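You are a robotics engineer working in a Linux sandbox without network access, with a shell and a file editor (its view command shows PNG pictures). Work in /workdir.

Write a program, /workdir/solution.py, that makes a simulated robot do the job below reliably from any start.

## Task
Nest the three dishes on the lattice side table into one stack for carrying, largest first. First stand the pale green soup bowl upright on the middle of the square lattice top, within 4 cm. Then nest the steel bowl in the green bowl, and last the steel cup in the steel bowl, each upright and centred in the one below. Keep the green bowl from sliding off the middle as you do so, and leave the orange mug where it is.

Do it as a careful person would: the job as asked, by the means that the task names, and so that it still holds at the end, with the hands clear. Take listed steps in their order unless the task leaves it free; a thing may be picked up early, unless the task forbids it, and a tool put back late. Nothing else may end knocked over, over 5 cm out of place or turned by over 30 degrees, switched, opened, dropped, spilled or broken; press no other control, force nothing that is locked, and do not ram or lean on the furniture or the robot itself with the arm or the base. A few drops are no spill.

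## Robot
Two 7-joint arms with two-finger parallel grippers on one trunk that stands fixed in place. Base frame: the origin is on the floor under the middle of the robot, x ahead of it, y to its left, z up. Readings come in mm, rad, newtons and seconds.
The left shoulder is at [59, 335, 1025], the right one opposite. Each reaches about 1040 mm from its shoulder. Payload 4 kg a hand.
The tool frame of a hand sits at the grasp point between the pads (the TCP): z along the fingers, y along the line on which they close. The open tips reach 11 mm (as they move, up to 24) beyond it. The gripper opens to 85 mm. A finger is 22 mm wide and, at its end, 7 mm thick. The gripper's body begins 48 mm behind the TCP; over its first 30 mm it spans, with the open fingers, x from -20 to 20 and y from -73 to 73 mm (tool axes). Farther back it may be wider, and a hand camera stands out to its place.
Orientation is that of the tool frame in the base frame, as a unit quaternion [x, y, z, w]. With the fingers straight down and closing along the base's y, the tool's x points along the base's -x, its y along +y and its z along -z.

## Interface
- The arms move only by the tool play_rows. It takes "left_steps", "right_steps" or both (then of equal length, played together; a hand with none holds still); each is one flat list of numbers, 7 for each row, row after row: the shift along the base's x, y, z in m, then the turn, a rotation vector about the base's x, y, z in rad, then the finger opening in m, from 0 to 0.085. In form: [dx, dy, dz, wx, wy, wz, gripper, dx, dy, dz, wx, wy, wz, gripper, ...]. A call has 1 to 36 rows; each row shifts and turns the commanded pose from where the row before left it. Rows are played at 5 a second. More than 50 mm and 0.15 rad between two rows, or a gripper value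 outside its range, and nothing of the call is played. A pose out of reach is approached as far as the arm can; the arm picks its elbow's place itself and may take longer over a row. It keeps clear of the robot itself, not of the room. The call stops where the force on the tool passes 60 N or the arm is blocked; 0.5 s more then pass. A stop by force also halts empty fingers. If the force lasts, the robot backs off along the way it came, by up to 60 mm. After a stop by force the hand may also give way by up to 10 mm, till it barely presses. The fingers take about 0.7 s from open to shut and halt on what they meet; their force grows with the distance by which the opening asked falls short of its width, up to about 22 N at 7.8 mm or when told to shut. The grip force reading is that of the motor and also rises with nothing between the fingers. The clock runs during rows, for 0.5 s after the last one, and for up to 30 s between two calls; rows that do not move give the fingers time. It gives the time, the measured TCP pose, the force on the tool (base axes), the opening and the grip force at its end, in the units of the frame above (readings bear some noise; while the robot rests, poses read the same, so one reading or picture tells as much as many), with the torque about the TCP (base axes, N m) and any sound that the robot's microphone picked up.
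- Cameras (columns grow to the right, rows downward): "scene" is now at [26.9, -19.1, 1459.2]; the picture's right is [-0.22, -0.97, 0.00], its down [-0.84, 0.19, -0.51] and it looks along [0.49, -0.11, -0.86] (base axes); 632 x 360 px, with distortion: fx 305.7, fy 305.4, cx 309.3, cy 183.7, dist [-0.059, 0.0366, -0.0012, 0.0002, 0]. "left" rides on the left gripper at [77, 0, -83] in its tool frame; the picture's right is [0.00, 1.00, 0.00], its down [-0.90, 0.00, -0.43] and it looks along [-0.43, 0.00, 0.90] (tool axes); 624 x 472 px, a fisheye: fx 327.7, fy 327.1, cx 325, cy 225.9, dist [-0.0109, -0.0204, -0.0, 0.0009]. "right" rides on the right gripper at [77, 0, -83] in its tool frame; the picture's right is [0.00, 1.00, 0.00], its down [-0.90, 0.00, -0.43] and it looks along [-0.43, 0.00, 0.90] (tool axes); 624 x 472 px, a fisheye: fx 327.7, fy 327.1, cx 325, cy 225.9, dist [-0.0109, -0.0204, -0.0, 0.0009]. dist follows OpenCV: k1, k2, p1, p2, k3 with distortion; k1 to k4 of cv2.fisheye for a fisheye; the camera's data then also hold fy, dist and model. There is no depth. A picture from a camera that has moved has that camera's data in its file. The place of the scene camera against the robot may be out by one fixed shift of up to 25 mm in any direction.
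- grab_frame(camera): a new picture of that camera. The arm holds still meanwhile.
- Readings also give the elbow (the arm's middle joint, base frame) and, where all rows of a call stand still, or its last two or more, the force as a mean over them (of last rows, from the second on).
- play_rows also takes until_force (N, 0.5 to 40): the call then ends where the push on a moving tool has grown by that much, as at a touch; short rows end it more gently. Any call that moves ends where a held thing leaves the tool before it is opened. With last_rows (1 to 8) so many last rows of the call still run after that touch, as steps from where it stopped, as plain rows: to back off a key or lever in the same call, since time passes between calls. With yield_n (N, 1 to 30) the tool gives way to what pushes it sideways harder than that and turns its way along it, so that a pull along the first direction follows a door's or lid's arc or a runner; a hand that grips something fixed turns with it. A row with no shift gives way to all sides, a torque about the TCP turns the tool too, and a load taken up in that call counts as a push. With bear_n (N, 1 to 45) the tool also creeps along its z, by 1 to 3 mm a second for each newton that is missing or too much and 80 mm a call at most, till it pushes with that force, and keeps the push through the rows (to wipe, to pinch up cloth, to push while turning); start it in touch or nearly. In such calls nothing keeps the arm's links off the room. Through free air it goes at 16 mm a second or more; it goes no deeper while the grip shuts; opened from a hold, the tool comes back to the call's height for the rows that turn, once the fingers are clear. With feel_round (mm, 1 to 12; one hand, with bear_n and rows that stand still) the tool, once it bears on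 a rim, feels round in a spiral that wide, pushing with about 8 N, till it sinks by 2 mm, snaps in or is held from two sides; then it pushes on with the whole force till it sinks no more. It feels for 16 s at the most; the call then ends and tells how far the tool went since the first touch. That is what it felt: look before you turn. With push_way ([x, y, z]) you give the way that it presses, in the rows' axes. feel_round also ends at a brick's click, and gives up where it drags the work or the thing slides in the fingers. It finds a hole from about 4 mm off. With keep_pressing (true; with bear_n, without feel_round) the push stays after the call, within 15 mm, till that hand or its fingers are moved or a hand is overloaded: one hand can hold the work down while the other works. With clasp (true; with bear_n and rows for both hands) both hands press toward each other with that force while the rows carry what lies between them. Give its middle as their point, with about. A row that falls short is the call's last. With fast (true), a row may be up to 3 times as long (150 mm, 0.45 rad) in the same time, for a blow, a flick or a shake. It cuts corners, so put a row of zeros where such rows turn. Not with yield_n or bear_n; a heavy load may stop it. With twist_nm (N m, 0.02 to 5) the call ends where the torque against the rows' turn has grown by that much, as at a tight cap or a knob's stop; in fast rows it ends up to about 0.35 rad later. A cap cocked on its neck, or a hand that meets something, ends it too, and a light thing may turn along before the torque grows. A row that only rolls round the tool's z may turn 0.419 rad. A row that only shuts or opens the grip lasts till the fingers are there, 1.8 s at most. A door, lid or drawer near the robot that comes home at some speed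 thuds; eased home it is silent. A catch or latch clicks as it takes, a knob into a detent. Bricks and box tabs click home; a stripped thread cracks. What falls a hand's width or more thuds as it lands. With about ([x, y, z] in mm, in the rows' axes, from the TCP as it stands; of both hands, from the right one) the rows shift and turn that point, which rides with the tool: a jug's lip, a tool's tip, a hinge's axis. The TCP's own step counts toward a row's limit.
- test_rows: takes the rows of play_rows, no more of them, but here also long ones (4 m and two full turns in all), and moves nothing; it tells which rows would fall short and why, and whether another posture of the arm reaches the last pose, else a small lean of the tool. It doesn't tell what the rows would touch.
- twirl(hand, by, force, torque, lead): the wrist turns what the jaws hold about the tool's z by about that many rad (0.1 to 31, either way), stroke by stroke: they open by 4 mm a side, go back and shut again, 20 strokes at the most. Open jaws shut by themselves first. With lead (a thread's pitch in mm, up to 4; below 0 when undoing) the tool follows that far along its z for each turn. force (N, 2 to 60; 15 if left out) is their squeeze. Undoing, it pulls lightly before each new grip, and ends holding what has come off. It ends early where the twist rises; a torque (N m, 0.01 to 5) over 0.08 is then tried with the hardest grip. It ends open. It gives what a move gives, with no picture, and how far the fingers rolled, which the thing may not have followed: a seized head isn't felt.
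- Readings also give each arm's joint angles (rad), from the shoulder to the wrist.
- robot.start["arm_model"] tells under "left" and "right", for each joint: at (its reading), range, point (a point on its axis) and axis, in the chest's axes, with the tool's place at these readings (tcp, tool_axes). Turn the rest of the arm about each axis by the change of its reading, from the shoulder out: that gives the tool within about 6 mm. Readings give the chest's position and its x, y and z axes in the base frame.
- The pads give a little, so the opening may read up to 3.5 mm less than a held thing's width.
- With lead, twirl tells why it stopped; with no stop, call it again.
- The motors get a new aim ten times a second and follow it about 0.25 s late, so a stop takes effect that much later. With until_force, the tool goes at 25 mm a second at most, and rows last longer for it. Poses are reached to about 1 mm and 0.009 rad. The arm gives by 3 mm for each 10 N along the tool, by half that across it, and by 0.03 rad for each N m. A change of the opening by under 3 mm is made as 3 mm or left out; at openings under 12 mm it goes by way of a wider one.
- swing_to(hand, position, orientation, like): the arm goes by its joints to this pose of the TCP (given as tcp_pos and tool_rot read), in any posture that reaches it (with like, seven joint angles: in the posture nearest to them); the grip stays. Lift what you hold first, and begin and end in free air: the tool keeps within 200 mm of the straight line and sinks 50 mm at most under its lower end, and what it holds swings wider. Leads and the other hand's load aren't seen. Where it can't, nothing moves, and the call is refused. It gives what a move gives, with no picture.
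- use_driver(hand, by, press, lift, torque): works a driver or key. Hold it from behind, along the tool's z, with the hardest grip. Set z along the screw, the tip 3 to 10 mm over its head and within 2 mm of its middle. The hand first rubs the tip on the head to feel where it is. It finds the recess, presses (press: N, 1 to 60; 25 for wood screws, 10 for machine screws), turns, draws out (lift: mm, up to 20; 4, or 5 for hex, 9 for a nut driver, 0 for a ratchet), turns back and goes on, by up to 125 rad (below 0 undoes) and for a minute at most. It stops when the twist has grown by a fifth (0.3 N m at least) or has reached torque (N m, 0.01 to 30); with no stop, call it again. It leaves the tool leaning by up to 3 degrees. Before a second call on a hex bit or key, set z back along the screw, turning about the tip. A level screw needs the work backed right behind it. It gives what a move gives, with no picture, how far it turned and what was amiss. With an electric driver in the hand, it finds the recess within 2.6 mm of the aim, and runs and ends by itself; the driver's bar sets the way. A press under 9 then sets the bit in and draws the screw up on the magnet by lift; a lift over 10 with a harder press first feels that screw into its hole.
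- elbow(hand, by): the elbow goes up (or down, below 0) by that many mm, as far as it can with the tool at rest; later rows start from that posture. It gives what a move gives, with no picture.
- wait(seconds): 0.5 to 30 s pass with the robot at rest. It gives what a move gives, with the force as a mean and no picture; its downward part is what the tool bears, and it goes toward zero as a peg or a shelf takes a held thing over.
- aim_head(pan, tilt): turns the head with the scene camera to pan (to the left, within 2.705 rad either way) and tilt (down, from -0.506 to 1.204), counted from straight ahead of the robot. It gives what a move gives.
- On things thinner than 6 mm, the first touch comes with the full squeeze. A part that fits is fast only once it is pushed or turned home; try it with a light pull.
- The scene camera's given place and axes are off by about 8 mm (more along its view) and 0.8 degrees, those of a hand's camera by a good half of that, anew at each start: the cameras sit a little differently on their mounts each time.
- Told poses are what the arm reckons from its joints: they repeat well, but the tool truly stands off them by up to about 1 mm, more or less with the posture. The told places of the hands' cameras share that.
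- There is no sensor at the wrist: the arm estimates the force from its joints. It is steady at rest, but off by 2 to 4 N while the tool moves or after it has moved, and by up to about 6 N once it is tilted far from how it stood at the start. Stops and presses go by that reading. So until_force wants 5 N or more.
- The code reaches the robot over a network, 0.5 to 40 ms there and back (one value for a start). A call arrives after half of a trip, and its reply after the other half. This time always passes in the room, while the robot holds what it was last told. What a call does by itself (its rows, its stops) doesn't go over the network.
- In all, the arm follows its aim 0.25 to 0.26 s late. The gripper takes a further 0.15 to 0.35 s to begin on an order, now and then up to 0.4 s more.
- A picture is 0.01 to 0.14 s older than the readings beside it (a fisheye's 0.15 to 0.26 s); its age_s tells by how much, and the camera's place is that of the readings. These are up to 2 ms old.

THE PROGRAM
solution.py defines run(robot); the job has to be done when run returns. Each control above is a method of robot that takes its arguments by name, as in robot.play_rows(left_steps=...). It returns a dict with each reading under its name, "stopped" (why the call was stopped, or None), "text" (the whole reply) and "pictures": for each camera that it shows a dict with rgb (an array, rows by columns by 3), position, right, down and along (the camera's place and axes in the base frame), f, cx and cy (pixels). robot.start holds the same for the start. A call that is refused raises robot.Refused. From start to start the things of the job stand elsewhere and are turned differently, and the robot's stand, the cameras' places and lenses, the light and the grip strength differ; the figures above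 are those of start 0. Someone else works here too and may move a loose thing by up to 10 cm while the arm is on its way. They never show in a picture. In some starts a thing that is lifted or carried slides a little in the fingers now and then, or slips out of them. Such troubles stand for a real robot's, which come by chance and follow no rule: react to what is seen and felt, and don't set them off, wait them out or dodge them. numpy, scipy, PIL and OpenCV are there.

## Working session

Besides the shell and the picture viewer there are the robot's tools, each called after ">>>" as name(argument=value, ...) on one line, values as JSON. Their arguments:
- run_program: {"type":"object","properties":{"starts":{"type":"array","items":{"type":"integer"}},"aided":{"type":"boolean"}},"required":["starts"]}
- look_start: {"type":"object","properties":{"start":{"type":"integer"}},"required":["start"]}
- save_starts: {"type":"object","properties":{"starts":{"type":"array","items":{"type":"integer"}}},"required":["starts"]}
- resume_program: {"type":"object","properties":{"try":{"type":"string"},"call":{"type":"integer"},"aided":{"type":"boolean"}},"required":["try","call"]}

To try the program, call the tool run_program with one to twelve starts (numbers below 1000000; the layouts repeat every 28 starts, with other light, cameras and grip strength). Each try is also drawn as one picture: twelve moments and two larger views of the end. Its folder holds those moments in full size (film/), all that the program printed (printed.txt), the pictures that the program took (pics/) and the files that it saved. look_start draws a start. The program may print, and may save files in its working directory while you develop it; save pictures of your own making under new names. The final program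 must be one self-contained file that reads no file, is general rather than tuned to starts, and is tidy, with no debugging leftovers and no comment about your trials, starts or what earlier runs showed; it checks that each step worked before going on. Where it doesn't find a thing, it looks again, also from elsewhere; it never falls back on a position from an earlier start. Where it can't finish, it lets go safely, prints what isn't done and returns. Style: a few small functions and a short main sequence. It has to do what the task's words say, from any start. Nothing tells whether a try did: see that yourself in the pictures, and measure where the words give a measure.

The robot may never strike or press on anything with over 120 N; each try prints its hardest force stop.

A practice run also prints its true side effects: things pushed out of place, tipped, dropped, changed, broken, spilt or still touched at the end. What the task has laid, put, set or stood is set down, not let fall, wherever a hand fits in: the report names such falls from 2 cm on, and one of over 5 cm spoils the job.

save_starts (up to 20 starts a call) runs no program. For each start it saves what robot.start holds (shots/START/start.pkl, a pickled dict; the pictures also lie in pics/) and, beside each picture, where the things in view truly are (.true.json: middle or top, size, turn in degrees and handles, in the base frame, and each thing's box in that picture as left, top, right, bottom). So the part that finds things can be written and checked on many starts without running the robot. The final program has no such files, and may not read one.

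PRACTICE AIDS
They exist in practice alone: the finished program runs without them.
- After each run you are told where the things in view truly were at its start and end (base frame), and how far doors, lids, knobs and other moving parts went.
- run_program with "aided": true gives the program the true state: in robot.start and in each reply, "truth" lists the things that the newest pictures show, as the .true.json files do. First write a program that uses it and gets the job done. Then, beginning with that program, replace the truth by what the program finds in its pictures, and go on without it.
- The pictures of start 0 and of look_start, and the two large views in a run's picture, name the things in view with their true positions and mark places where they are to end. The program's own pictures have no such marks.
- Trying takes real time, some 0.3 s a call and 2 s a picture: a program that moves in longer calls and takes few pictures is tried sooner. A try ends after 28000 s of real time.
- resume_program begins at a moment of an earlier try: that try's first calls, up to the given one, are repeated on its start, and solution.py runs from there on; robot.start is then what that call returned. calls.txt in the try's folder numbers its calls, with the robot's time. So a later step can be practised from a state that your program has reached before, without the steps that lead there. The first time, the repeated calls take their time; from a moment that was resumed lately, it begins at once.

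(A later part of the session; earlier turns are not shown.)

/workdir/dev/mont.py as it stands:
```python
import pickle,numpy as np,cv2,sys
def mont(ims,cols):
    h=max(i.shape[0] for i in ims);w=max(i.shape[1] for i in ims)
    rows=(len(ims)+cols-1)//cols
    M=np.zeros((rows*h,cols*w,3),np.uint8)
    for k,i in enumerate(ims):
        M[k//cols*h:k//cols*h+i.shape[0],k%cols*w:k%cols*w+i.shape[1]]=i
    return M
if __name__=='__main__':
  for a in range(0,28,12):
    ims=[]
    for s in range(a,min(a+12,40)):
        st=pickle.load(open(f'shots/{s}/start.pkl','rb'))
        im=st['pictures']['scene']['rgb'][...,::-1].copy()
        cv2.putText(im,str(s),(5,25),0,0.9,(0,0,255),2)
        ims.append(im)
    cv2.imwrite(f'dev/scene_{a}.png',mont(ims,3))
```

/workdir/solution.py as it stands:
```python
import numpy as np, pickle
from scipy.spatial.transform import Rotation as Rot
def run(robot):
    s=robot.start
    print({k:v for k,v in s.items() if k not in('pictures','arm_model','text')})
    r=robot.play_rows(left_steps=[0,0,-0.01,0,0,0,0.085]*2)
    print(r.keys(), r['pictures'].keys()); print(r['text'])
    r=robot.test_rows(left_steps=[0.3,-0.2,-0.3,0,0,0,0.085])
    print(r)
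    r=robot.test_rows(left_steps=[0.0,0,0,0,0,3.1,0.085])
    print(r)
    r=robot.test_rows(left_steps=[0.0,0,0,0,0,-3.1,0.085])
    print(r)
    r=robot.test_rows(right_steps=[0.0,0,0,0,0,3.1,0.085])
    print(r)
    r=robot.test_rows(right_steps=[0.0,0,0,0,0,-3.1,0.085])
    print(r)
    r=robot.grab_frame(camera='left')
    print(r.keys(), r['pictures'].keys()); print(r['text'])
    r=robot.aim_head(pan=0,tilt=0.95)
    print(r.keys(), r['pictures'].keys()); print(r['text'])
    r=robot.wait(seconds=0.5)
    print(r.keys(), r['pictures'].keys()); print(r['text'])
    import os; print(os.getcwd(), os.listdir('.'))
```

```bash
cd /workdir && cat > dev/lib.py <<'E'
import numpy as np, pickle
from scipy.spatial.transform import Rotation as Rot
UP=np.array([0,0,1.])
def unit(v): return np.asarray(v,float)/np.linalg.norm(v)
def flat(a): return np.array([np.cos(a),np.sin(a),0.])
def frame(az,lean=0,roll=0):
    """tool x toward azimuth az, fingers leaning toward az by lean; roll tilts about the horizontal x"""
    x=flat(az); z=-UP; y=np.cross(z,x)
    R=np.column_stack([x,y,z])
    return Rot.from_rotvec(x*roll).as_matrix()@R@Rot.from_rotvec([0,lean,0]).as_matrix()
class Arm:
    def __init__(s,robot,side):
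        s.robot=robot;s.side=side;s.read(robot.start);s.cmd=s.gap if s.gap>20 else 0
    def read(s,r):
        h=s.side; s.r=r
        s.p=np.array(r[h+'_tcp_pos']);s.R=Rot.from_quat(r[h+'_tool_rot']).as_matrix()
        s.gap=r[h+'_finger_gap'];s.F=np.array(r[h+'_contact_force']);s.q=np.array(r[h+'_joint angles'])
        return r
    def rows(s,p,R,gap,step=40,turn=0.14,via=None):
        d=p-s.p; w=Rot.from_matrix(R@s.R.T).as_rotvec()
        if via is not None: w=via
        n=int(max(1,np.ceil(np.linalg.norm(d)/step),np.ceil(np.linalg.norm(w)/turn)))
        return [[*(d/n/1000),*(w/n),gap/1000]]*n
    def go(s,p=None,R=None,gap=None,step=40,turn=0.14,via=None,**kw):
        p=s.p if p is None else np.array(p,float); R=s.R if R is None else R
        if gap is not None: s.cmd=gap
        rows=s.rows(p,R,s.cmd,step,turn,via)
        for i in range(0,len(rows),36):
            r=s.read(s.robot.play_rows(**{s.side+'_steps':[float(v) for row in rows[i:i+36] for v in row]},**kw))
            if r['stopped']: print('STOP',r['stopped']);break
        return r
    def flip(s):
        sg=1 if s.side=='left' else -1
        w=UP*sg*2.6
        s.go(R=Rot.from_rotvec(w).as_matrix()@s.R,via=w)
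    def show(s,tag=''):
        print(tag,s.side,s.p,'gap',s.gap,'gf',s.r[s.side+'_grip_force'],'F',s.F,'q',s.q,'t',s.r['time'])
N=[0]
def snap(robot,cam,tag=''):
    r=robot.grab_frame(camera=cam)
    pickle.dump(dict(pic=r['pictures'][cam],truth=r.get('truth'),tag=tag,cam=cam),open(f'snap_{N[0]:02d}.pkl','wb'));N[0]+=1
    return r
def truth(r):
    T={}
    for t in r['truth']:
        if 'top' in t: T['top']=np.array(t['top'])
        else: T[t['name']]=t
    return T
def tshow(r,name):
    t=truth(r).get(name)
    print('   truth',name,t and (t['centre'],t['tilt'],t['foot_top_z'],t['yaw']))
E
cat > dev/e1.py <<'E'
def lookat(arm,pt,az,pitch,dist):
    # camera looks along azimuth az, pitch from the vertical
    R=frame(az,pitch+np.arctan2(.43,.9))
    al=R@[-.43,0,.9]
    cam=np.array(pt)-al*dist
    arm.go(cam-R@[77,0,-83],R)
    arm.show('look')
def run(robot):
    T=truth(robot.start)
    L,Rr=Arm(robot,'left'),Arm(robot,'right')
    Rr.go([480,-330,850]);L.go([480,330,850])
    L.flip();Rr.flip()
    g=np.array(T['soup bowl']['centre']);s=np.array(T['steel rice bowl']['centre']);c=np.array(T['steel cup']['centre'])
    lookat(Rr,T['top'],0.4,0.1,430);snap(robot,'right','table')
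    lookat(Rr,g,0.4,0.0,240);snap(robot,'right','green')
    lookat(Rr,s,0.4,0.0,220);snap(robot,'right','steel')
    Rr.go([450,-330,800],frame(0.4,0.4))
    Rr.go([450,-330,620],frame(0.9,0.9))
    lookat(Rr,g,0.9,1.15,300);snap(robot,'right','green side')
    Rr.go([450,-330,800],frame(0.4,0.4))
    lookat(L,T['top'],-0.4,0.1,430);snap(robot,'left','table')
    lookat(L,c,-0.2,0.0,220);snap(robot,'left','cup')
    snap(robot,'scene')
E
cat dev/lib.py dev/e1.py > solution.py
```

```text
(no output)
```

>>> run_program(starts=[24], aided=true)

```text
start 24: the program crashed; ended at 0 s after 1 calls; force stops 0; side effects: none; picture: runs/004_start24/film.png
truly, at the start (base frame, mm): soup bowl middle [673.0, -38.0, 526.0], turned -63.0 degrees; lattice tray top [668.0, 11.0, 495.0], turned -135.0 degrees; steel rice bowl middle [436.0, -33.0, 523.0], turned -171.0 degrees; steel cup middle [665.0, 227.0, 535.0], turned 145.0 degrees
truly, at the end (base frame, mm): soup bowl middle [673.0, -38.0, 526.0], turned -63.0 degrees; lattice tray top [668.0, 11.0, 495.0], turned -135.0 degrees; steel rice bowl middle [436.0, -33.0, 523.0], turned -171.0 degrees; steel cup middle [665.0, 227.0, 535.0], turned 145.0 degrees
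Traceback (most recent call last):
  File "solution.py", line 62, in run
    Rr.go([480,-330,850]);L.go([480,330,850])
    ~~~~~^^^^^^^^^^^^^^^^
  File "solution.py", line 29, in go
    r=s.read(s.robot.play_rows(**{s.side+'_steps':[float(v) for row in rows[i:i+36] for v in row]},**kw))
             ~~~~~~~~~~~~~~~~~^^^^^^^^^^^^^^^^^^^^^^^^^^^^^^^^^^^^^^^^^^^^^^^^^^^^^^^^^^^^^^^^^^^^^^^^^^
Refused: 0.0851 is not a number from 0 to 0.085
```

```bash
cd /workdir && sed -i 's/s.cmd=s.gap if s.gap>20 else 0/s.cmd=min(85,s.gap) if s.gap>20 else 0/' dev/lib.py && cat dev/lib.py dev/e1.py > solution.py
```

```text
(no output)
```

>>> run_program(starts=[24], aided=true)

```text
start 24: the program ran to its end; ended at 36 s after 20 calls; force stops 0; side effects: none; picture: runs/005_start24/film.png
truly, at the start (base frame, mm): soup bowl middle [673.0, -38.0, 526.0], turned -63.0 degrees; lattice tray top [668.0, 11.0, 495.0], turned -135.0 degrees; steel rice bowl middle [436.0, -33.0, 523.0], turned -171.0 degrees; steel cup middle [665.0, 227.0, 535.0], turned 145.0 degrees
truly, at the end (base frame, mm): soup bowl middle [673.0, -38.0, 526.0], turned -63.0 degrees; lattice tray top [668.0, 11.0, 495.0], turned -135.0 degrees; steel rice bowl middle [436.0, -33.0, 523.0], turned -171.0 degrees; steel cup middle [665.0, 227.0, 535.0], turned 145.0 degrees; lattice tray middle [668.0, 11.0, 491.0], turned -133.0 degrees; mug middle [864.0, -23.0, 541.0], turned -45.0 degrees
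look right [608.7 -15.1 810.6] gap 85.1 gf 0.0 F [ 0.8  0.7 -0.1] q [ 0.649  0.759  0.141  1.758 -0.099  0.096 -0.073] t 16.1
look right [641.7 -49.7 657.3] gap 85.1 gf 0.1 F [ 0.8  0.7 -0.1] q [ 0.494  1.093  0.049  1.592 -0.061  0.012 -0.023] t 18.5
look right [404.2 -47.2 634.2] gap 85.1 gf 0.0 F [ 0.3  1.  -0.2] q [ 8.030e-01  1.082e+00 -2.000e-03  2.231e+00 -3.050e-01 -6.130e-01
 -1.190e-01] t 20.3
look right [ 556.8 -185.8  573.7] gap 85.1 gf 0.0 F [3.2 1.2 2.2] q [-0.71   2.03  -0.41   1.424  1.681 -1.175  0.279] t 26.5
look left [607.6  37.8 810.6] gap 85.1 gf 0.1 F [ 3.1 -0.4 -2.3] q [ 0.588  0.742  0.106  1.803 -0.082  0.061 -0.045] t 33.1
look left [632.5 231.9 646.5] gap 85.1 gf 0.1 F [ 3.   0.1 -2.1] q [ 0.15   1.061 -0.014  1.82   0.028 -0.183  0.019] t 35.8
```

```bash
cd /workdir && cat > dev/snaps.py <<'E'
import sys,glob; sys.path.insert(0,'/workdir/dev')
from mont import *
d=sys.argv[1]; sel=[int(a) for a in sys.argv[3:]]; cols=int(sys.argv[2])
ims=[]
for k,f in enumerate(sorted(glob.glob(d+'/snap_*.pkl'))):
    if sel and k not in sel: continue
    s=pickle.load(open(f,'rb')); im=s['pic']['rgb'][...,::-1].copy()
    cv2.putText(im,f"{k} {s['cam']} {s['tag']}",(5,20),0,0.6,(0,0,255),2); ims.append(im)
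cv2.imwrite('/workdir/dev/v.png',mont(ims,cols))
E
python3 dev/snaps.py runs/005_start24 3 0 1 2 3 4 5
```

```text
(no output)
```

View /workdir/dev/v.png

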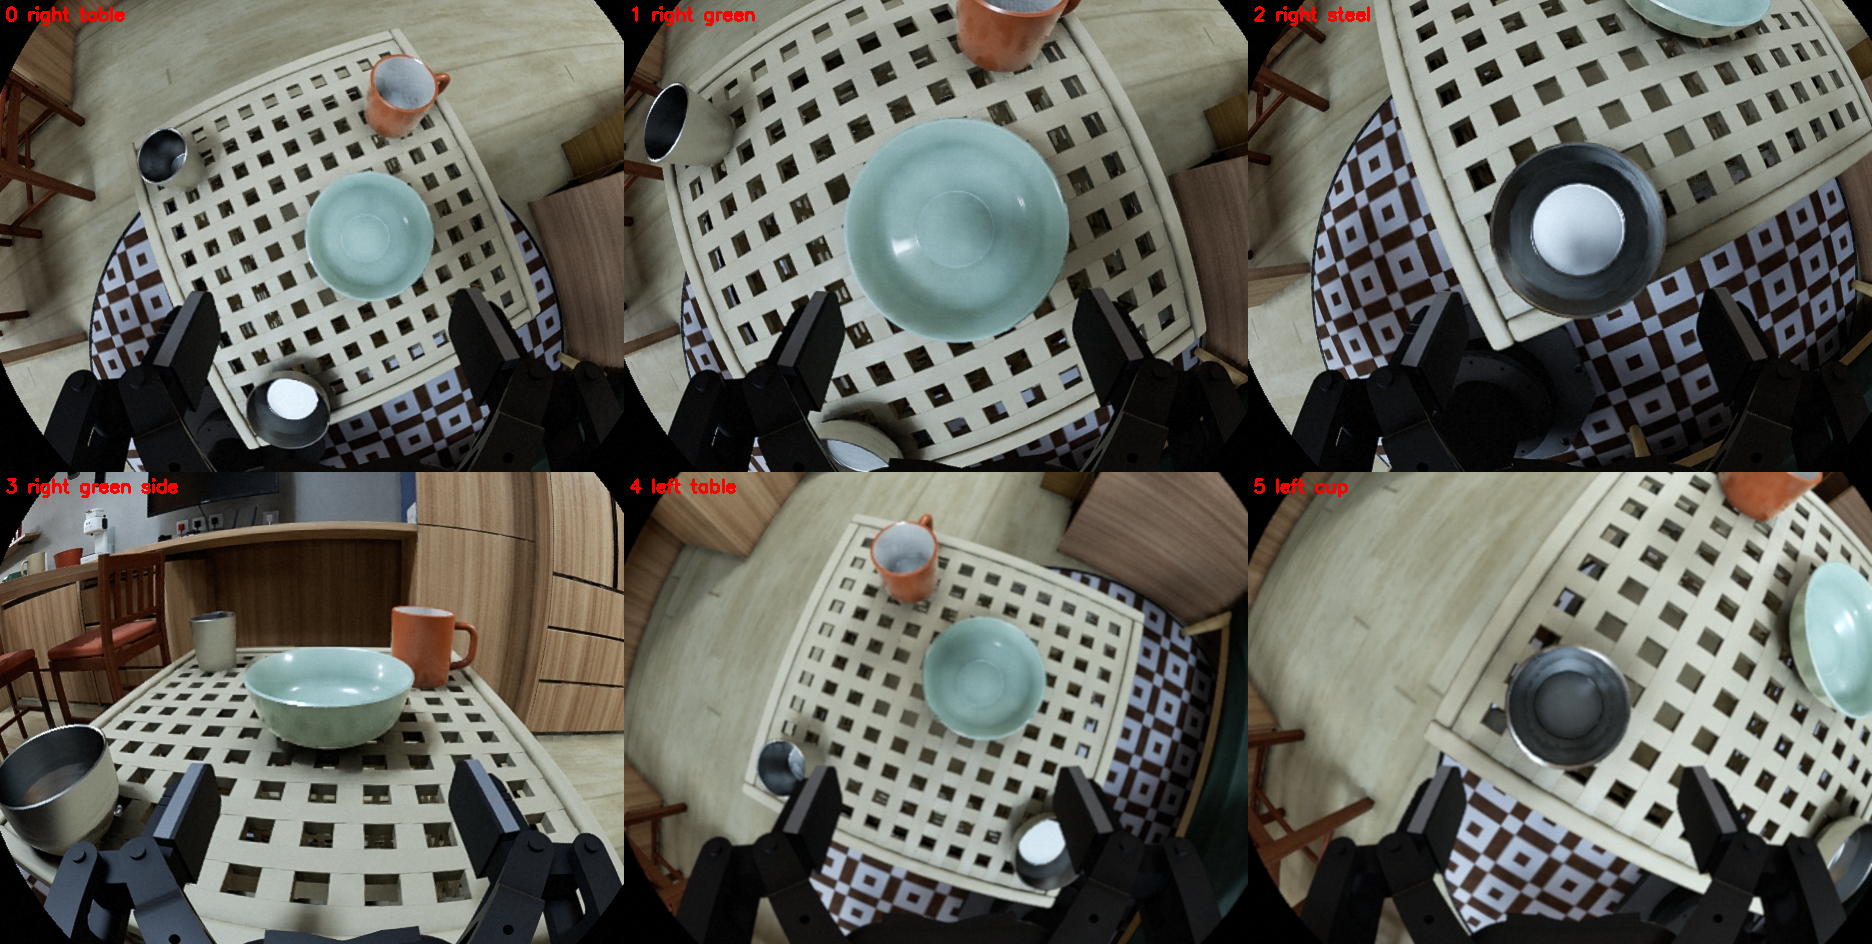

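```bash
cd /workdir && cat > dev/cam.py <<'E'
import numpy as np,cv2,pickle,json
def project(p,X):
    A=np.array([p['right'],p['down'],p['along']]);c=(X-p['position'])@A.T
    k=p['dist']
    if p['model']=='fisheye':
        r=np.hypot(c[...,0],c[...,1])+1e-9;t=np.arctan2(r,c[...,2]);t2=t*t
        s=t*(1+t2*(k[0]+t2*(k[1]+t2*(k[2]+t2*k[3]))))/r
        x,y=c[...,0]*s,c[...,1]*s
    else:
        a,b=c[...,0]/c[...,2],c[...,1]/c[...,2];r2=a*a+b*b
        s=1+r2*(k[0]+r2*(k[1]+r2*k[4]))
        x=a*s+2*k[2]*a*b+k[3]*(r2+2*a*a);y=b*s+k[2]*(r2+2*b*b)+2*k[3]*a*b
    return np.stack([x*p['f']+p['cx'],y*p['fy']+p['cy']],-1)
def plane(p,o,u,v,nu,nv,res):
    a=(np.arange(nu)-(nu-1)/2)*res;b=(np.arange(nv)-(nv-1)/2)*res
    X=np.array(o)+a[None,:,None]*np.array(u)+b[:,None,None]*np.array(v)
    m=project(p,X).astype(np.float32)
    return cv2.remap(p['rgb'],m[...,0],m[...,1],cv2.INTER_CUBIC)
E
python3 - <<'E'
import sys; sys.path.insert(0,'/workdir/dev')
from cam import *; from mont import mont
L=lambda k:pickle.load(open(f'/workdir/runs/005_start24/snap_{k:02d}.pkl','rb'))['pic']
ims=[]
p=L(3)
for c in [(673,-38,525),(436,-33,525),(665,227,535)]:
    d=np.array(c)-p['position'];d[2]=0;d/=np.linalg.norm(d)
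    im=plane(p,c,[d[1],-d[0],0],[0,0,-1],600,400,0.3)
    for z in range(-60,61,10): cv2.line(im,(0,int(200+z/0.3)),(12,int(200+z/.3)),(255,0,0),1)
    for z in range(-80,81,10): cv2.line(im,(int(300+z/0.3),0),(int(300+z/.3),12),(255,0,0),1)
    ims.append(im[...,::-1])
a=np.radians(-133)
for k in (0,4,1):
    im=plane(L(k),(668,11,495),[np.cos(a),np.sin(a),0],[np.sin(a),-np.cos(a),0],600,600,1)
    ims.append(im[...,::-1])
cv2.imwrite('/workdir/dev/v.png',np.vstack([np.hstack(ims[:3]),np.hstack(ims[3:])]))
E
```

```text
(no output)
```

View /workdir/dev/v.png

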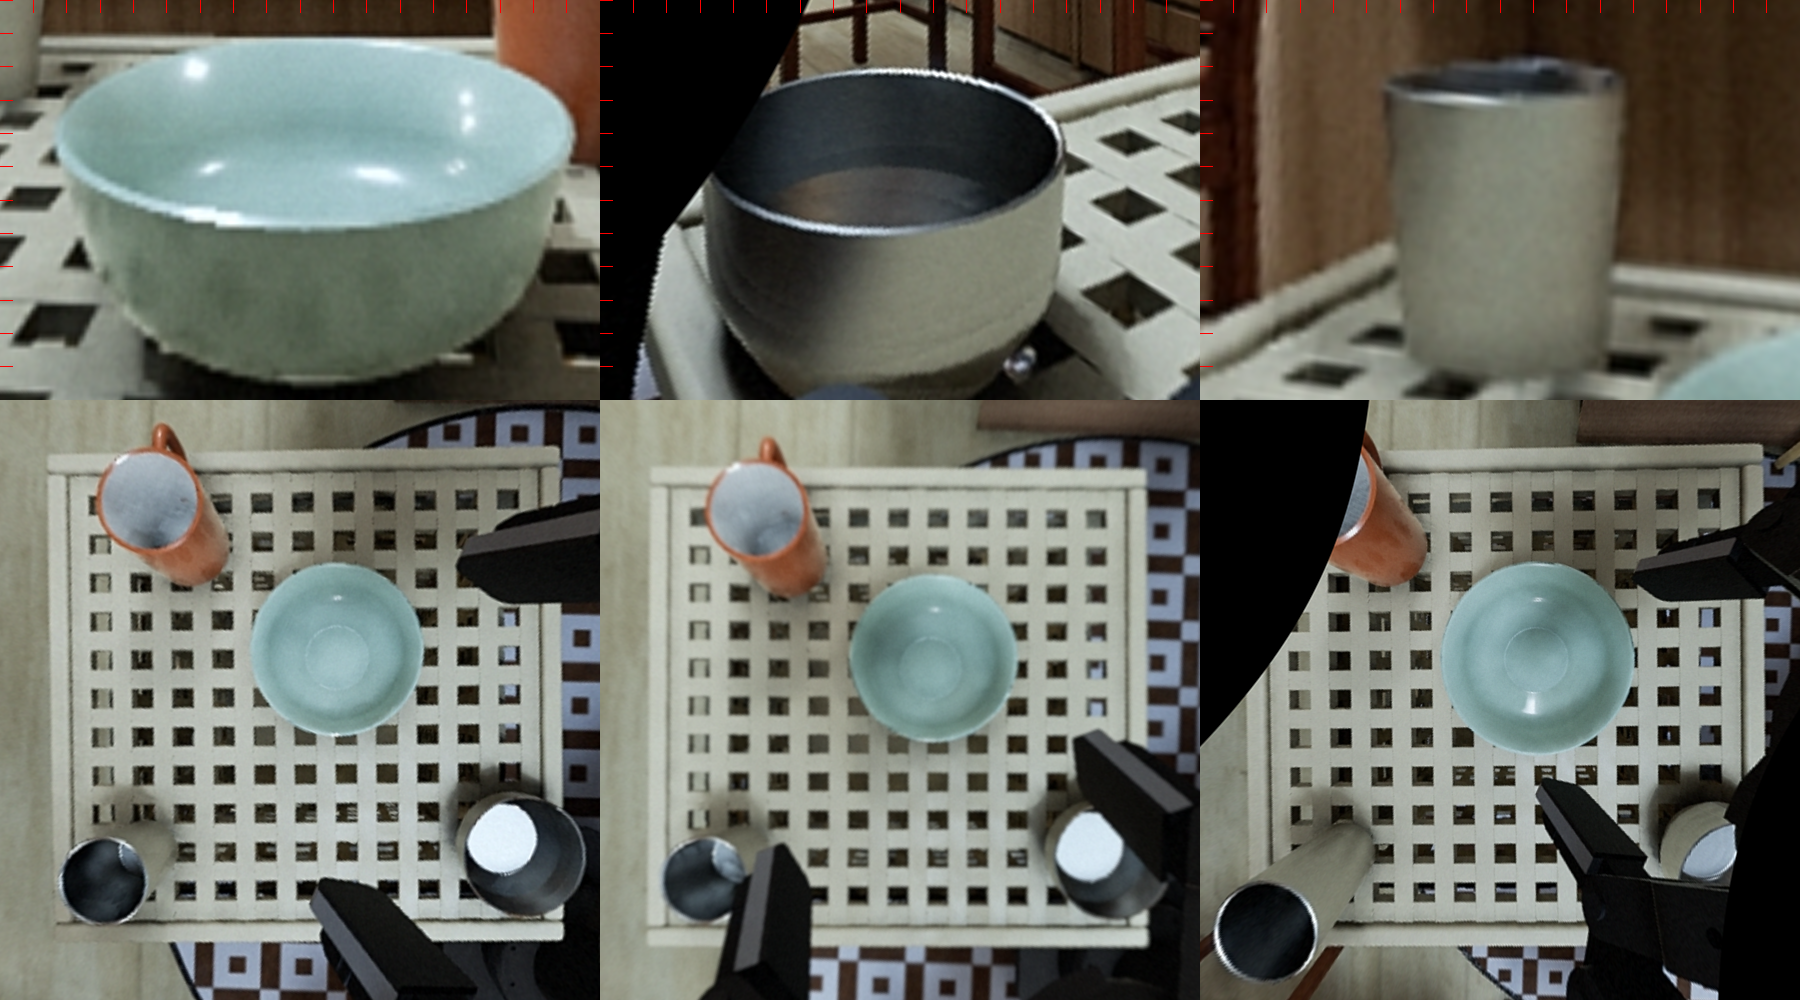

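```bash
cd /workdir && cat > dev/e2.py <<'E'
from collections import namedtuple
Dish=namedtuple('Dish','name radius height flare depth pinch')
GREEN=Dish('soup bowl',71,61,0.24,24,True)
STEEL=Dish('steel rice bowl',50,55,0.05,19,True)
CUP=Dish('steel cup',35,80,0,22,False)
MUG=Dish('mug',42,92,0,0,False)
SH={'left':np.array([59,335,1025.]),'right':np.array([59,-335,1025.])}
def grip_pose(dish,rim,az,side,lean):
    t=flat(az); out=side*np.cross(UP,t)
    w=-np.cos(dish.flare)*UP-np.sin(dish.flare)*out
    z=np.cos(lean)*w+np.sin(lean)*t; x=np.cos(lean)*t-np.sin(lean)*w
    R=np.column_stack([x,np.cross(z,x),z])
    tip=24 if dish.pinch else 17
    p=rim+(out*dish.radius if dish.pinch else 0)+w*(dish.depth-tip*np.cos(lean)-5*np.sin(lean))-t*9*np.sin(lean)
    return p,R
def hand_pts(g):
    P=[(x*a,s*y,z) for s in(1,-1) for a in(1,0,-1) for x,y,z in[(11,g/2+7,22),(11,g/2+16,0),(19,g/2+28,-25),(20,73,-50)]]
    P+=[(45*np.cos(a),45*np.sin(a),-80) for a in np.arange(8)*np.pi/4]+[(77+a,b,-63) for a in(-20,20) for b in(-20,20)]
    return np.array(P,float)
def clearance(p,R,g,others):
    P=p+hand_pts(g)@R.T
    c=99
    for d,rim in others:
        h=np.linalg.norm(P[:,:2]-rim[:2],axis=1)-d.radius; v=P[:,2]-rim[2]
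        c=min(c,np.maximum(h,v).min())
    return c
def stretch(side,p,R): return np.linalg.norm(p-309.5*R[:,2]-SH[side])
def plan(dish,rim,goal,others,gothers):
    out=[]
    g=36 if dish.pinch else 85
    for h in SH:
      for side in ((1,-1) if dish.pinch else (1,)):
        for lean in np.radians(np.arange(0,46,5)):
            best=[]
            for c,obs in((rim,others),(goal,gothers)):
                a0=np.arctan2(*(c-SH[h])[1::-1]); o=[]
                for da in np.radians(np.arange(-90,91,10)):
                    p,R=grip_pose(dish,c,a0+da,side,lean)
                    s=max(stretch(h,p,R),stretch(h,p+90*UP,R))
                    if s>718: continue
                    cl=clearance(p,R,g,obs)
                    o.append((0.3*da*da+max(0,25-cl)**2/50+max(0,s-690)/60,a0+da,cl,s))
                best.append(min(o) if o else None)
            if None in best: continue
            out.append((best[0][0]+best[1][0]+3*lean,h,side,lean,best))
    return sorted(out,key=lambda o:o[0])
def rimof(T,d): return np.array([*T[d.name]['centre'][:2],T[d.name]['foot_top_z'][1]],float)
def park(arm,top):
    sg=1 if arm.side=='left' else -1
    arm.go([arm.p[0],arm.p[1],max(arm.p[2],720)])
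    arm.go([top[0]-170,sg*300,800],frame(-sg*0.6,0.45),gap=85)
def move(robot,arms,dish,goal,top,into):
    T=truth(snap(robot,'scene','pre'))
    rim=rimof(T,dish)
    others=[(d,rimof(T,d)) for d in(GREEN,STEEL,CUP) if d!=dish and d.name in T]+[(MUG,top+[196,-33,92])]
    gothers=[o for o in others if o[0] not in into]
    c,h,side,lean,best=plan(dish,rim,goal,others,gothers)[0]
    print(dish.name,h,side,np.degrees(lean),np.round(best,2))
    arm=arms[h]
    for k in range(3):
        p,R=grip_pose(dish,rim,best[0][1],side,lean)
        arm.go(p+UP*110,R,gap=36 if dish.pinch else 85)
        arm.go(p+UP*60,R);arm.show('hover')
        T=truth(snap(robot,h,'hover '+dish.name))
        new=rimof(T,dish)
        if np.linalg.norm(new-rim)<3: break
        print('MOVED',rim,new); rim=new
    arm.go(p,R,step=5,until_force=8);arm.show('down')
    arm.go(gap=0);arm.show('shut')
    arm.go(p+UP*20,R,step=7);arm.show('lift')
    r=snap(robot,h,'lift');tshow(r,dish.name)
    lift=20 if dish==GREEN else 85
    arm.go(p+UP*lift,R,step=15)
    q,Q=grip_pose(dish,goal,best[1][1],side,lean)
    arm.go([q[0],q[1],p[2]+lift],Q,step=20,turn=0.08);arm.show('over')
    r=snap(robot,h,'over');tshow(r,dish.name)
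    if dish.name in truth(r):
        e=goal-rimof(truth(r),dish);q[:2]+=np.clip(e[:2],-15,15)
    arm.go(q+UP*8,Q,step=10)
    arm.go(q-UP*1.5,Q,step=2,until_force=6);arm.show('set')
    r=snap(robot,h,'set');tshow(r,dish.name)
    arm.go(gap={GREEN:30,STEEL:14,CUP:85}[dish]);arm.show('open')
    arm.go(q+UP*60,Q,step=10);arm.show('up')
    r=snap(robot,h,'up');tshow(r,dish.name)
    park(arm,top)
    return r
def run(robot):
    T=truth(robot.start)
    arms={h:Arm(robot,h) for h in SH}
    top=T['top'] if 'top' in T else np.array([774,-25,495.])
    for h,a in arms.items():
        sg=1 if h=='left' else -1
        a.go([500,sg*260,840]);a.flip()
        for az,lean,dx,dy,z in[(-1.1,0.15,-140,110,840),(-0.4,0.55,-110,120,800),(0.5,0.35,-170,150,820)]:
            a.go([top[0]+dx,top[1]+sg*dy,z],frame(sg*az,lean));a.show('survey');snap(robot,h,'survey')
        park(a,top);snap(robot,h,'park')
    goal=top+UP*61
    for d in(STEEL,CUP):
        v=goal[:2]-rimof(T,d)[:2];n=np.linalg.norm(v);need=73+d.radius+8
        if n<need: goal[:2]+=v/n*(need-n)
    r=move(robot,arms,GREEN,goal,top,[])
    g=rimof(truth(r),GREEN)
    r=move(robot,arms,STEEL,np.array([g[0],g[1],top[2]+10+55]),top,[GREEN])
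    g=rimof(truth(r),STEEL)
    r=move(robot,arms,CUP,g+UP*(80-55+7),top,[GREEN,STEEL])
    for c in('left','right','scene'): r=snap(robot,c,'end')
    for d in(GREEN,STEEL,CUP): tshow(r,d.name)
E
cat dev/lib.py dev/e2.py > solution.py
```

```text
(no output)
```

>>> run_program(starts=[12], aided=true)

```text
start 12: the program ran to its end; ended at 101 s after 82 calls; force stops 0; side effects: none; picture: runs/006_start12/film.png
truly, at the start (base frame, mm): soup bowl middle [666.0, -24.0, 526.0], turned 48.0 degrees; lattice tray top [704.0, 46.0, 495.0], turned -135.0 degrees; steel rice bowl middle [490.0, 49.0, 523.0], turned 149.0 degrees; steel cup middle [777.0, 135.0, 535.0], turned 76.0 degrees; lattice tray middle [704.0, 46.0, 491.0], turned -133.0 degrees
truly, at the end (base frame, mm): soup bowl middle [701.0, 48.0, 526.0], turned 58.0 degrees; steel rice bowl middle [701.0, 48.0, 531.0], turned -174.0 degrees; steel cup middle [701.0, 47.0, 548.0], turned 27.0 degrees; lattice tray middle [704.0, 46.0, 491.0], turned -133.0 degrees
ft [697.9  95.8 640. ] gap 2.7 gf 29.1 F [-0.4  0.3 -2.8] q [ 0.4    1.335  0.204  0.829 -0.297  0.972 -0.29 ] t 65.0
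   truth steel rice bowl ([702.0, 48.0, 606.0], 1, [577.0, 635.0], -174.0)
STOP stopped in row 5 (left hand): the force on the tool changed by as much as was asked; the commanded pose now lies on the row's line, as far along as the tool got
set left [698.3  94.2 565.5] gap 2.7 gf 28.9 F [ 0.4 -0.1 -1. ] q [ 0.389  1.492  0.197  0.705 -0.3    0.948 -0.3  ] t 69.0
   truth steel rice bowl ([702.0, 47.0, 531.0], 1, [503.0, 560.0], -174.0)
open left [697.   93.6 565.5] gap 13.7 gf 0.1 F [ 0.5 -0.6 -2. ] q [ 0.391  1.491  0.195  0.71  -0.3    0.946 -0.302] t 70.1
up left [696.8  94.7 624.7] gap 14.1 gf 0.0 F [-0.4 -1.4 -3.1] q [ 0.396  1.372  0.195  0.794 -0.288  0.981 -0.298] t 72.0
   truth steel rice bowl ([701.0, 48.0, 531.0], 1, [502.0, 560.0], -174.0)
steel cup left 1 14.999999999999998 [[ 5.4000e-01  4.3000e-01  2.1850e+01  7.0165e+02]
 [ 0.0000e+00 -4.2000e-01  8.6670e+01  6.3602e+02]]
hover left [775.5 134.5 631.6] gap 85.3 gf 0.1 F [ 0.6 -0.2 -2. ] q [ 0.506  1.435  0.557  0.731 -0.461  0.876 -0.623] t 79.4
down left [774.8 134.9 569.5] gap 85.3 gf 0.1 F [ 0.8 -0.5 -1.4] q [ 0.49   1.545  0.543  0.668 -0.468  0.81  -0.648] t 82.6
shut left [774.9 134.2 570.1] gap 71.6 gf 33.5 F [ 0.1  0.2 -1.8] q [ 0.49   1.545  0.541  0.67  -0.468  0.808 -0.641] t 84.2
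lift left [775.1 133.7 590.5] gap 71.6 gf 33.5 F [ 0.1 -0.4 -4.1] q [ 0.506  1.513  0.578  0.686 -0.496  0.843 -0.628] t 85.3
   truth steel cup ([777.0, 135.0, 555.0], 1, [515.0, 596.0], 76.0)
over left [699.7  49.8 655.6] gap 71.6 gf 33.3 F [-0.8 -0.2 -3.9] q [ 0.499  1.21   0.195  1.143 -0.335  0.555  0.232] t 90.4
   truth steel cup ([702.0, 49.0, 621.0], 1, [580.0, 661.0], 27.0)
set left [697.5  48.1 585.6] gap 71.6 gf 33.8 F [-1.1 -0.2 -1.4] q [ 0.499  1.342  0.188  1.086 -0.372  0.48   0.251] t 94.4
   truth steel cup ([700.0, 48.0, 551.0], 1, [510.0, 591.0], 27.0)
open left [697.9  48.  585.8] gap 85.3 gf 0.2 F [-1.1 -0.1 -0.9] q [ 0.499  1.344  0.188  1.084 -0.372  0.482  0.251] t 95.5
up left [697.4  48.2 647.5] gap 85.3 gf 0.1 F [ 0.7 -1.2 -2.8] q [ 0.501  1.223  0.197  1.14  -0.353  0.55   0.243] t 97.4
   truth steel cup ([701.0, 47.0, 548.0], 1, [507.0, 588.0], 27.0)
   truth soup bowl ([701.0, 48.0, 526.0], 0, [495.0, 556.0], 58.0)
   truth steel rice bowl ([701.0, 48.0, 531.0], 1, [502.0, 560.0], -174.0)
   truth steel cup ([701.0, 47.0, 548.0], 1, [507.0, 588.0], 27.0)
```

```bash
cd /workdir; head -42 runs/006_start12/printed.txt | cut -c1-170
```

```text
survey left [563.9 155.4 839.9] gap 85.3 gf 0.1 F [-0.3  1.2 -2.1] q [ 0.035  0.721 -0.386  1.595  0.22   0.77   0.634] t 7.3
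survey left [594.3 166.4 800.6] gap 85.3 gf 0.0 F [-0.4 -0.4 -3.5] q [ 0.148  0.696 -0.143  2.023 -0.01  -0.12   0.175] t 9.0
survey left [534.1 195.4 820.7] gap 85.3 gf 0.1 F [ 0.7 -1.7 -3.6] q [ 0.951  0.714  0.747  1.937 -0.457  0.438 -0.492] t 10.9
survey right [564.1 -63.7 840.1] gap 85.3 gf 0.0 F [-2.8  0.4  1.1] q [ 0.29   0.759 -0.253  1.47   0.122  0.815  0.559] t 22.6
survey right [594.7 -73.8 800.4] gap 85.3 gf 0.1 F [-1.5  1.7  0.4] q [ 0.492  0.726  0.044  1.918 -0.105 -0.056  0.035] t 24.3
survey right [ 532.9 -103.5  820. ] gap 85.3 gf 0.0 F [ 0.1  2.7 -0.1] q [ 1.134  0.81   0.808  1.775 -0.447  0.593 -0.709] t 26.3
soup bowl left -1 0.0 [[ 5.0000e-02 -8.8000e-01  8.3710e+01  6.9054e+02]
 [ 7.0000e-02 -7.7000e-01  7.6300e+01  6.9180e+02]]
hover left [611.9 -68.3 616.3] gap 36.8 gf 0.1 F [ 0.1 -0.7 -2. ] q [0.81  1.386 0.229 0.829 0.016 0.906 0.105] t 33.3
down left [610.3 -69.7 556.1] gap 36.3 gf 0.0 F [-0.3 -1.1 -2. ] q [0.805 1.506 0.229 0.742 0.014 0.873 0.082] t 36.4
shut left [612.3 -69.6 558.7] gap 4.8 gf 31.9 F [ 1.9  0.2 -0.8] q [0.813 1.504 0.239 0.745 0.021 0.873 0.073] t 37.9
lift left [608.2 -69.3 574.1] gap 4.8 gf 31.6 F [ 1.1 -1.5 -6.5] q [0.799 1.461 0.215 0.787 0.012 0.871 0.101] t 39.2
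   truth soup bowl ([659.0, -24.0, 537.0], 5, [499.0, 575.0], 51.0)
over left [654.1  -6.1 575.4] gap 4.8 gf 31.5 F [ 0.1 -2.3 -6.7] q [0.7   1.47  0.237 0.77  0.01  0.881 0.096] t 41.2
   truth soup bowl ([700.0, 44.0, 540.0], 4, [504.0, 576.0], 57.0)
STOP stopped in row 5 (left hand): the force on the tool changed by as much as was asked; the commanded pose now lies on the row's line, as far along as the tool got
set left [657.   -4.1 560.5] gap 4.8 gf 31.7 F [-1.  -1.3 -2.2] q [0.696 1.506 0.244 0.733 0.009 0.881 0.073] t 43.7
   truth soup bowl ([702.0, 48.0, 527.0], 2, [493.0, 561.0], 58.0)
open left [657.2  -3.9 559.5] gap 30.0 gf 0.0 F [-0.8  0.1 -2.6] q [0.688 1.506 0.236 0.735 0.003 0.878 0.082] t 44.9
up left [656.9  -5.4 617.6] gap 30.0 gf 0.0 F [-0.9  0.7 -3. ] q [0.691 1.391 0.227 0.806 0.017 0.922 0.117] t 47.3
   truth soup bowl ([702.0, 46.0, 526.0], 0, [495.0, 556.0], 58.0)
steel rice bowl left 1 0.0 [[ 0.0000e+00 -5.9000e-01  6.0920e+01  5.4568e+02]
 [ 1.0000e-01  1.0000e-01  3.1670e+01  6.9118e+02]]
hover left [518.1  90.1 615.3] gap 35.9 gf 0.1 F [-0.2 -0.6 -1.8] q [ 0.459  1.124  0.016  1.56  -0.138  0.464  0.253] t 55.3
down left [517.4  92.5 555.1] gap 35.9 gf 0.0 F [-0.7  0.6 -1.3] q [ 0.45   1.255  0.003  1.503 -0.133  0.394  0.267] t 58.5
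shut left [518.2  92.2 556.1] gap 2.7 gf 29.5 F [-1.  -0.8  0.5] q [ 0.443  1.253  0.     1.501 -0.133  0.4    0.271] t 59.8
lift left [517.2  91.  574.1] gap 2.7 gf 28.9 F [ 1.2  1.5 -4.8] q [ 0.459  1.211  0.01   1.525 -0.136  0.412  0.253] t 61.0
   truth steel rice bowl ([490.0, 52.0, 539.0], 2, [510.0, 568.0], 147.0)
over left [697.9  95.8 640. ] gap 2.7 gf 29.1 F [-0.4  0.3 -2.8] q [ 0.4    1.335  0.204  0.829 -0.297  0.972 -0.29 ] t 65.0
   truth steel rice bowl ([702.0, 48.0, 606.0], 1, [577.0, 635.0], -174.0)
STOP stopped in row 5 (left hand): the force on the tool changed by as much as was asked; the commanded pose now lies on the row's line, as far along as the tool got
set left [698.3  94.2 565.5] gap 2.7 gf 28.9 F [ 0.4 -0.1 -1. ] q [ 0.389  1.492  0.197  0.705 -0.3    0.948 -0.3  ] t 69.0
   truth steel rice bowl ([702.0, 47.0, 531.0], 1, [503.0, 560.0], -174.0)
open left [697.   93.6 565.5] gap 13.7 gf 0.1 F [ 0.5 -0.6 -2. ] q [ 0.391  1.491  0.195  0.71  -0.3    0.946 -0.302] t 70.1
up left [696.8  94.7 624.7] gap 14.1 gf 0.0 F [-0.4 -1.4 -3.1] q [ 0.396  1.372  0.195  0.794 -0.288  0.981 -0.298] t 72.0
   truth steel rice bowl ([701.0, 48.0, 531.0], 1, [502.0, 560.0], -174.0)
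steel cup left 1 14.999999999999998 [[ 5.4000e-01  4.3000e-01  2.1850e+01  7.0165e+02]
 [ 0.0000e+00 -4.2000e-01  8.6670e+01  6.3602e+02]]
hover left [775.5 134.5 631.6] gap 85.3 gf 0.1 F [ 0.6 -0.2 -2. ] q [ 0.506  1.435  0.557  0.731 -0.461  0.876 -0.623] t 79.4
down left [774.8 134.9 569.5] gap 85.3 gf 0.1 F [ 0.8 -0.5 -1.4] q [ 0.49   1.545  0.543  0.668 -0.468  0.81  -0.648] t 82.6
shut left [774.9 134.2 570.1] gap 71.6 gf 33.5 F [ 0.1  0.2 -1.8] q [ 0.49   1.545  0.541  0.67  -0.468  0.808 -0.641] t 84.2
lift left [775.1 133.7 590.5] gap 71.6 gf 33.5 F [ 0.1 -0.4 -4.1] q [ 0.506  1.513  0.578  0.686 -0.496  0.843 -0.628] t 85.3
```

View /workdir/runs/006_start12/film.png

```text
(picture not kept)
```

```bash
cd /workdir && python3 dev/snaps.py runs/006_start12 3 9 10 11 15 16 17 19 21 22 23 25 0
```

```text
(no output)
```

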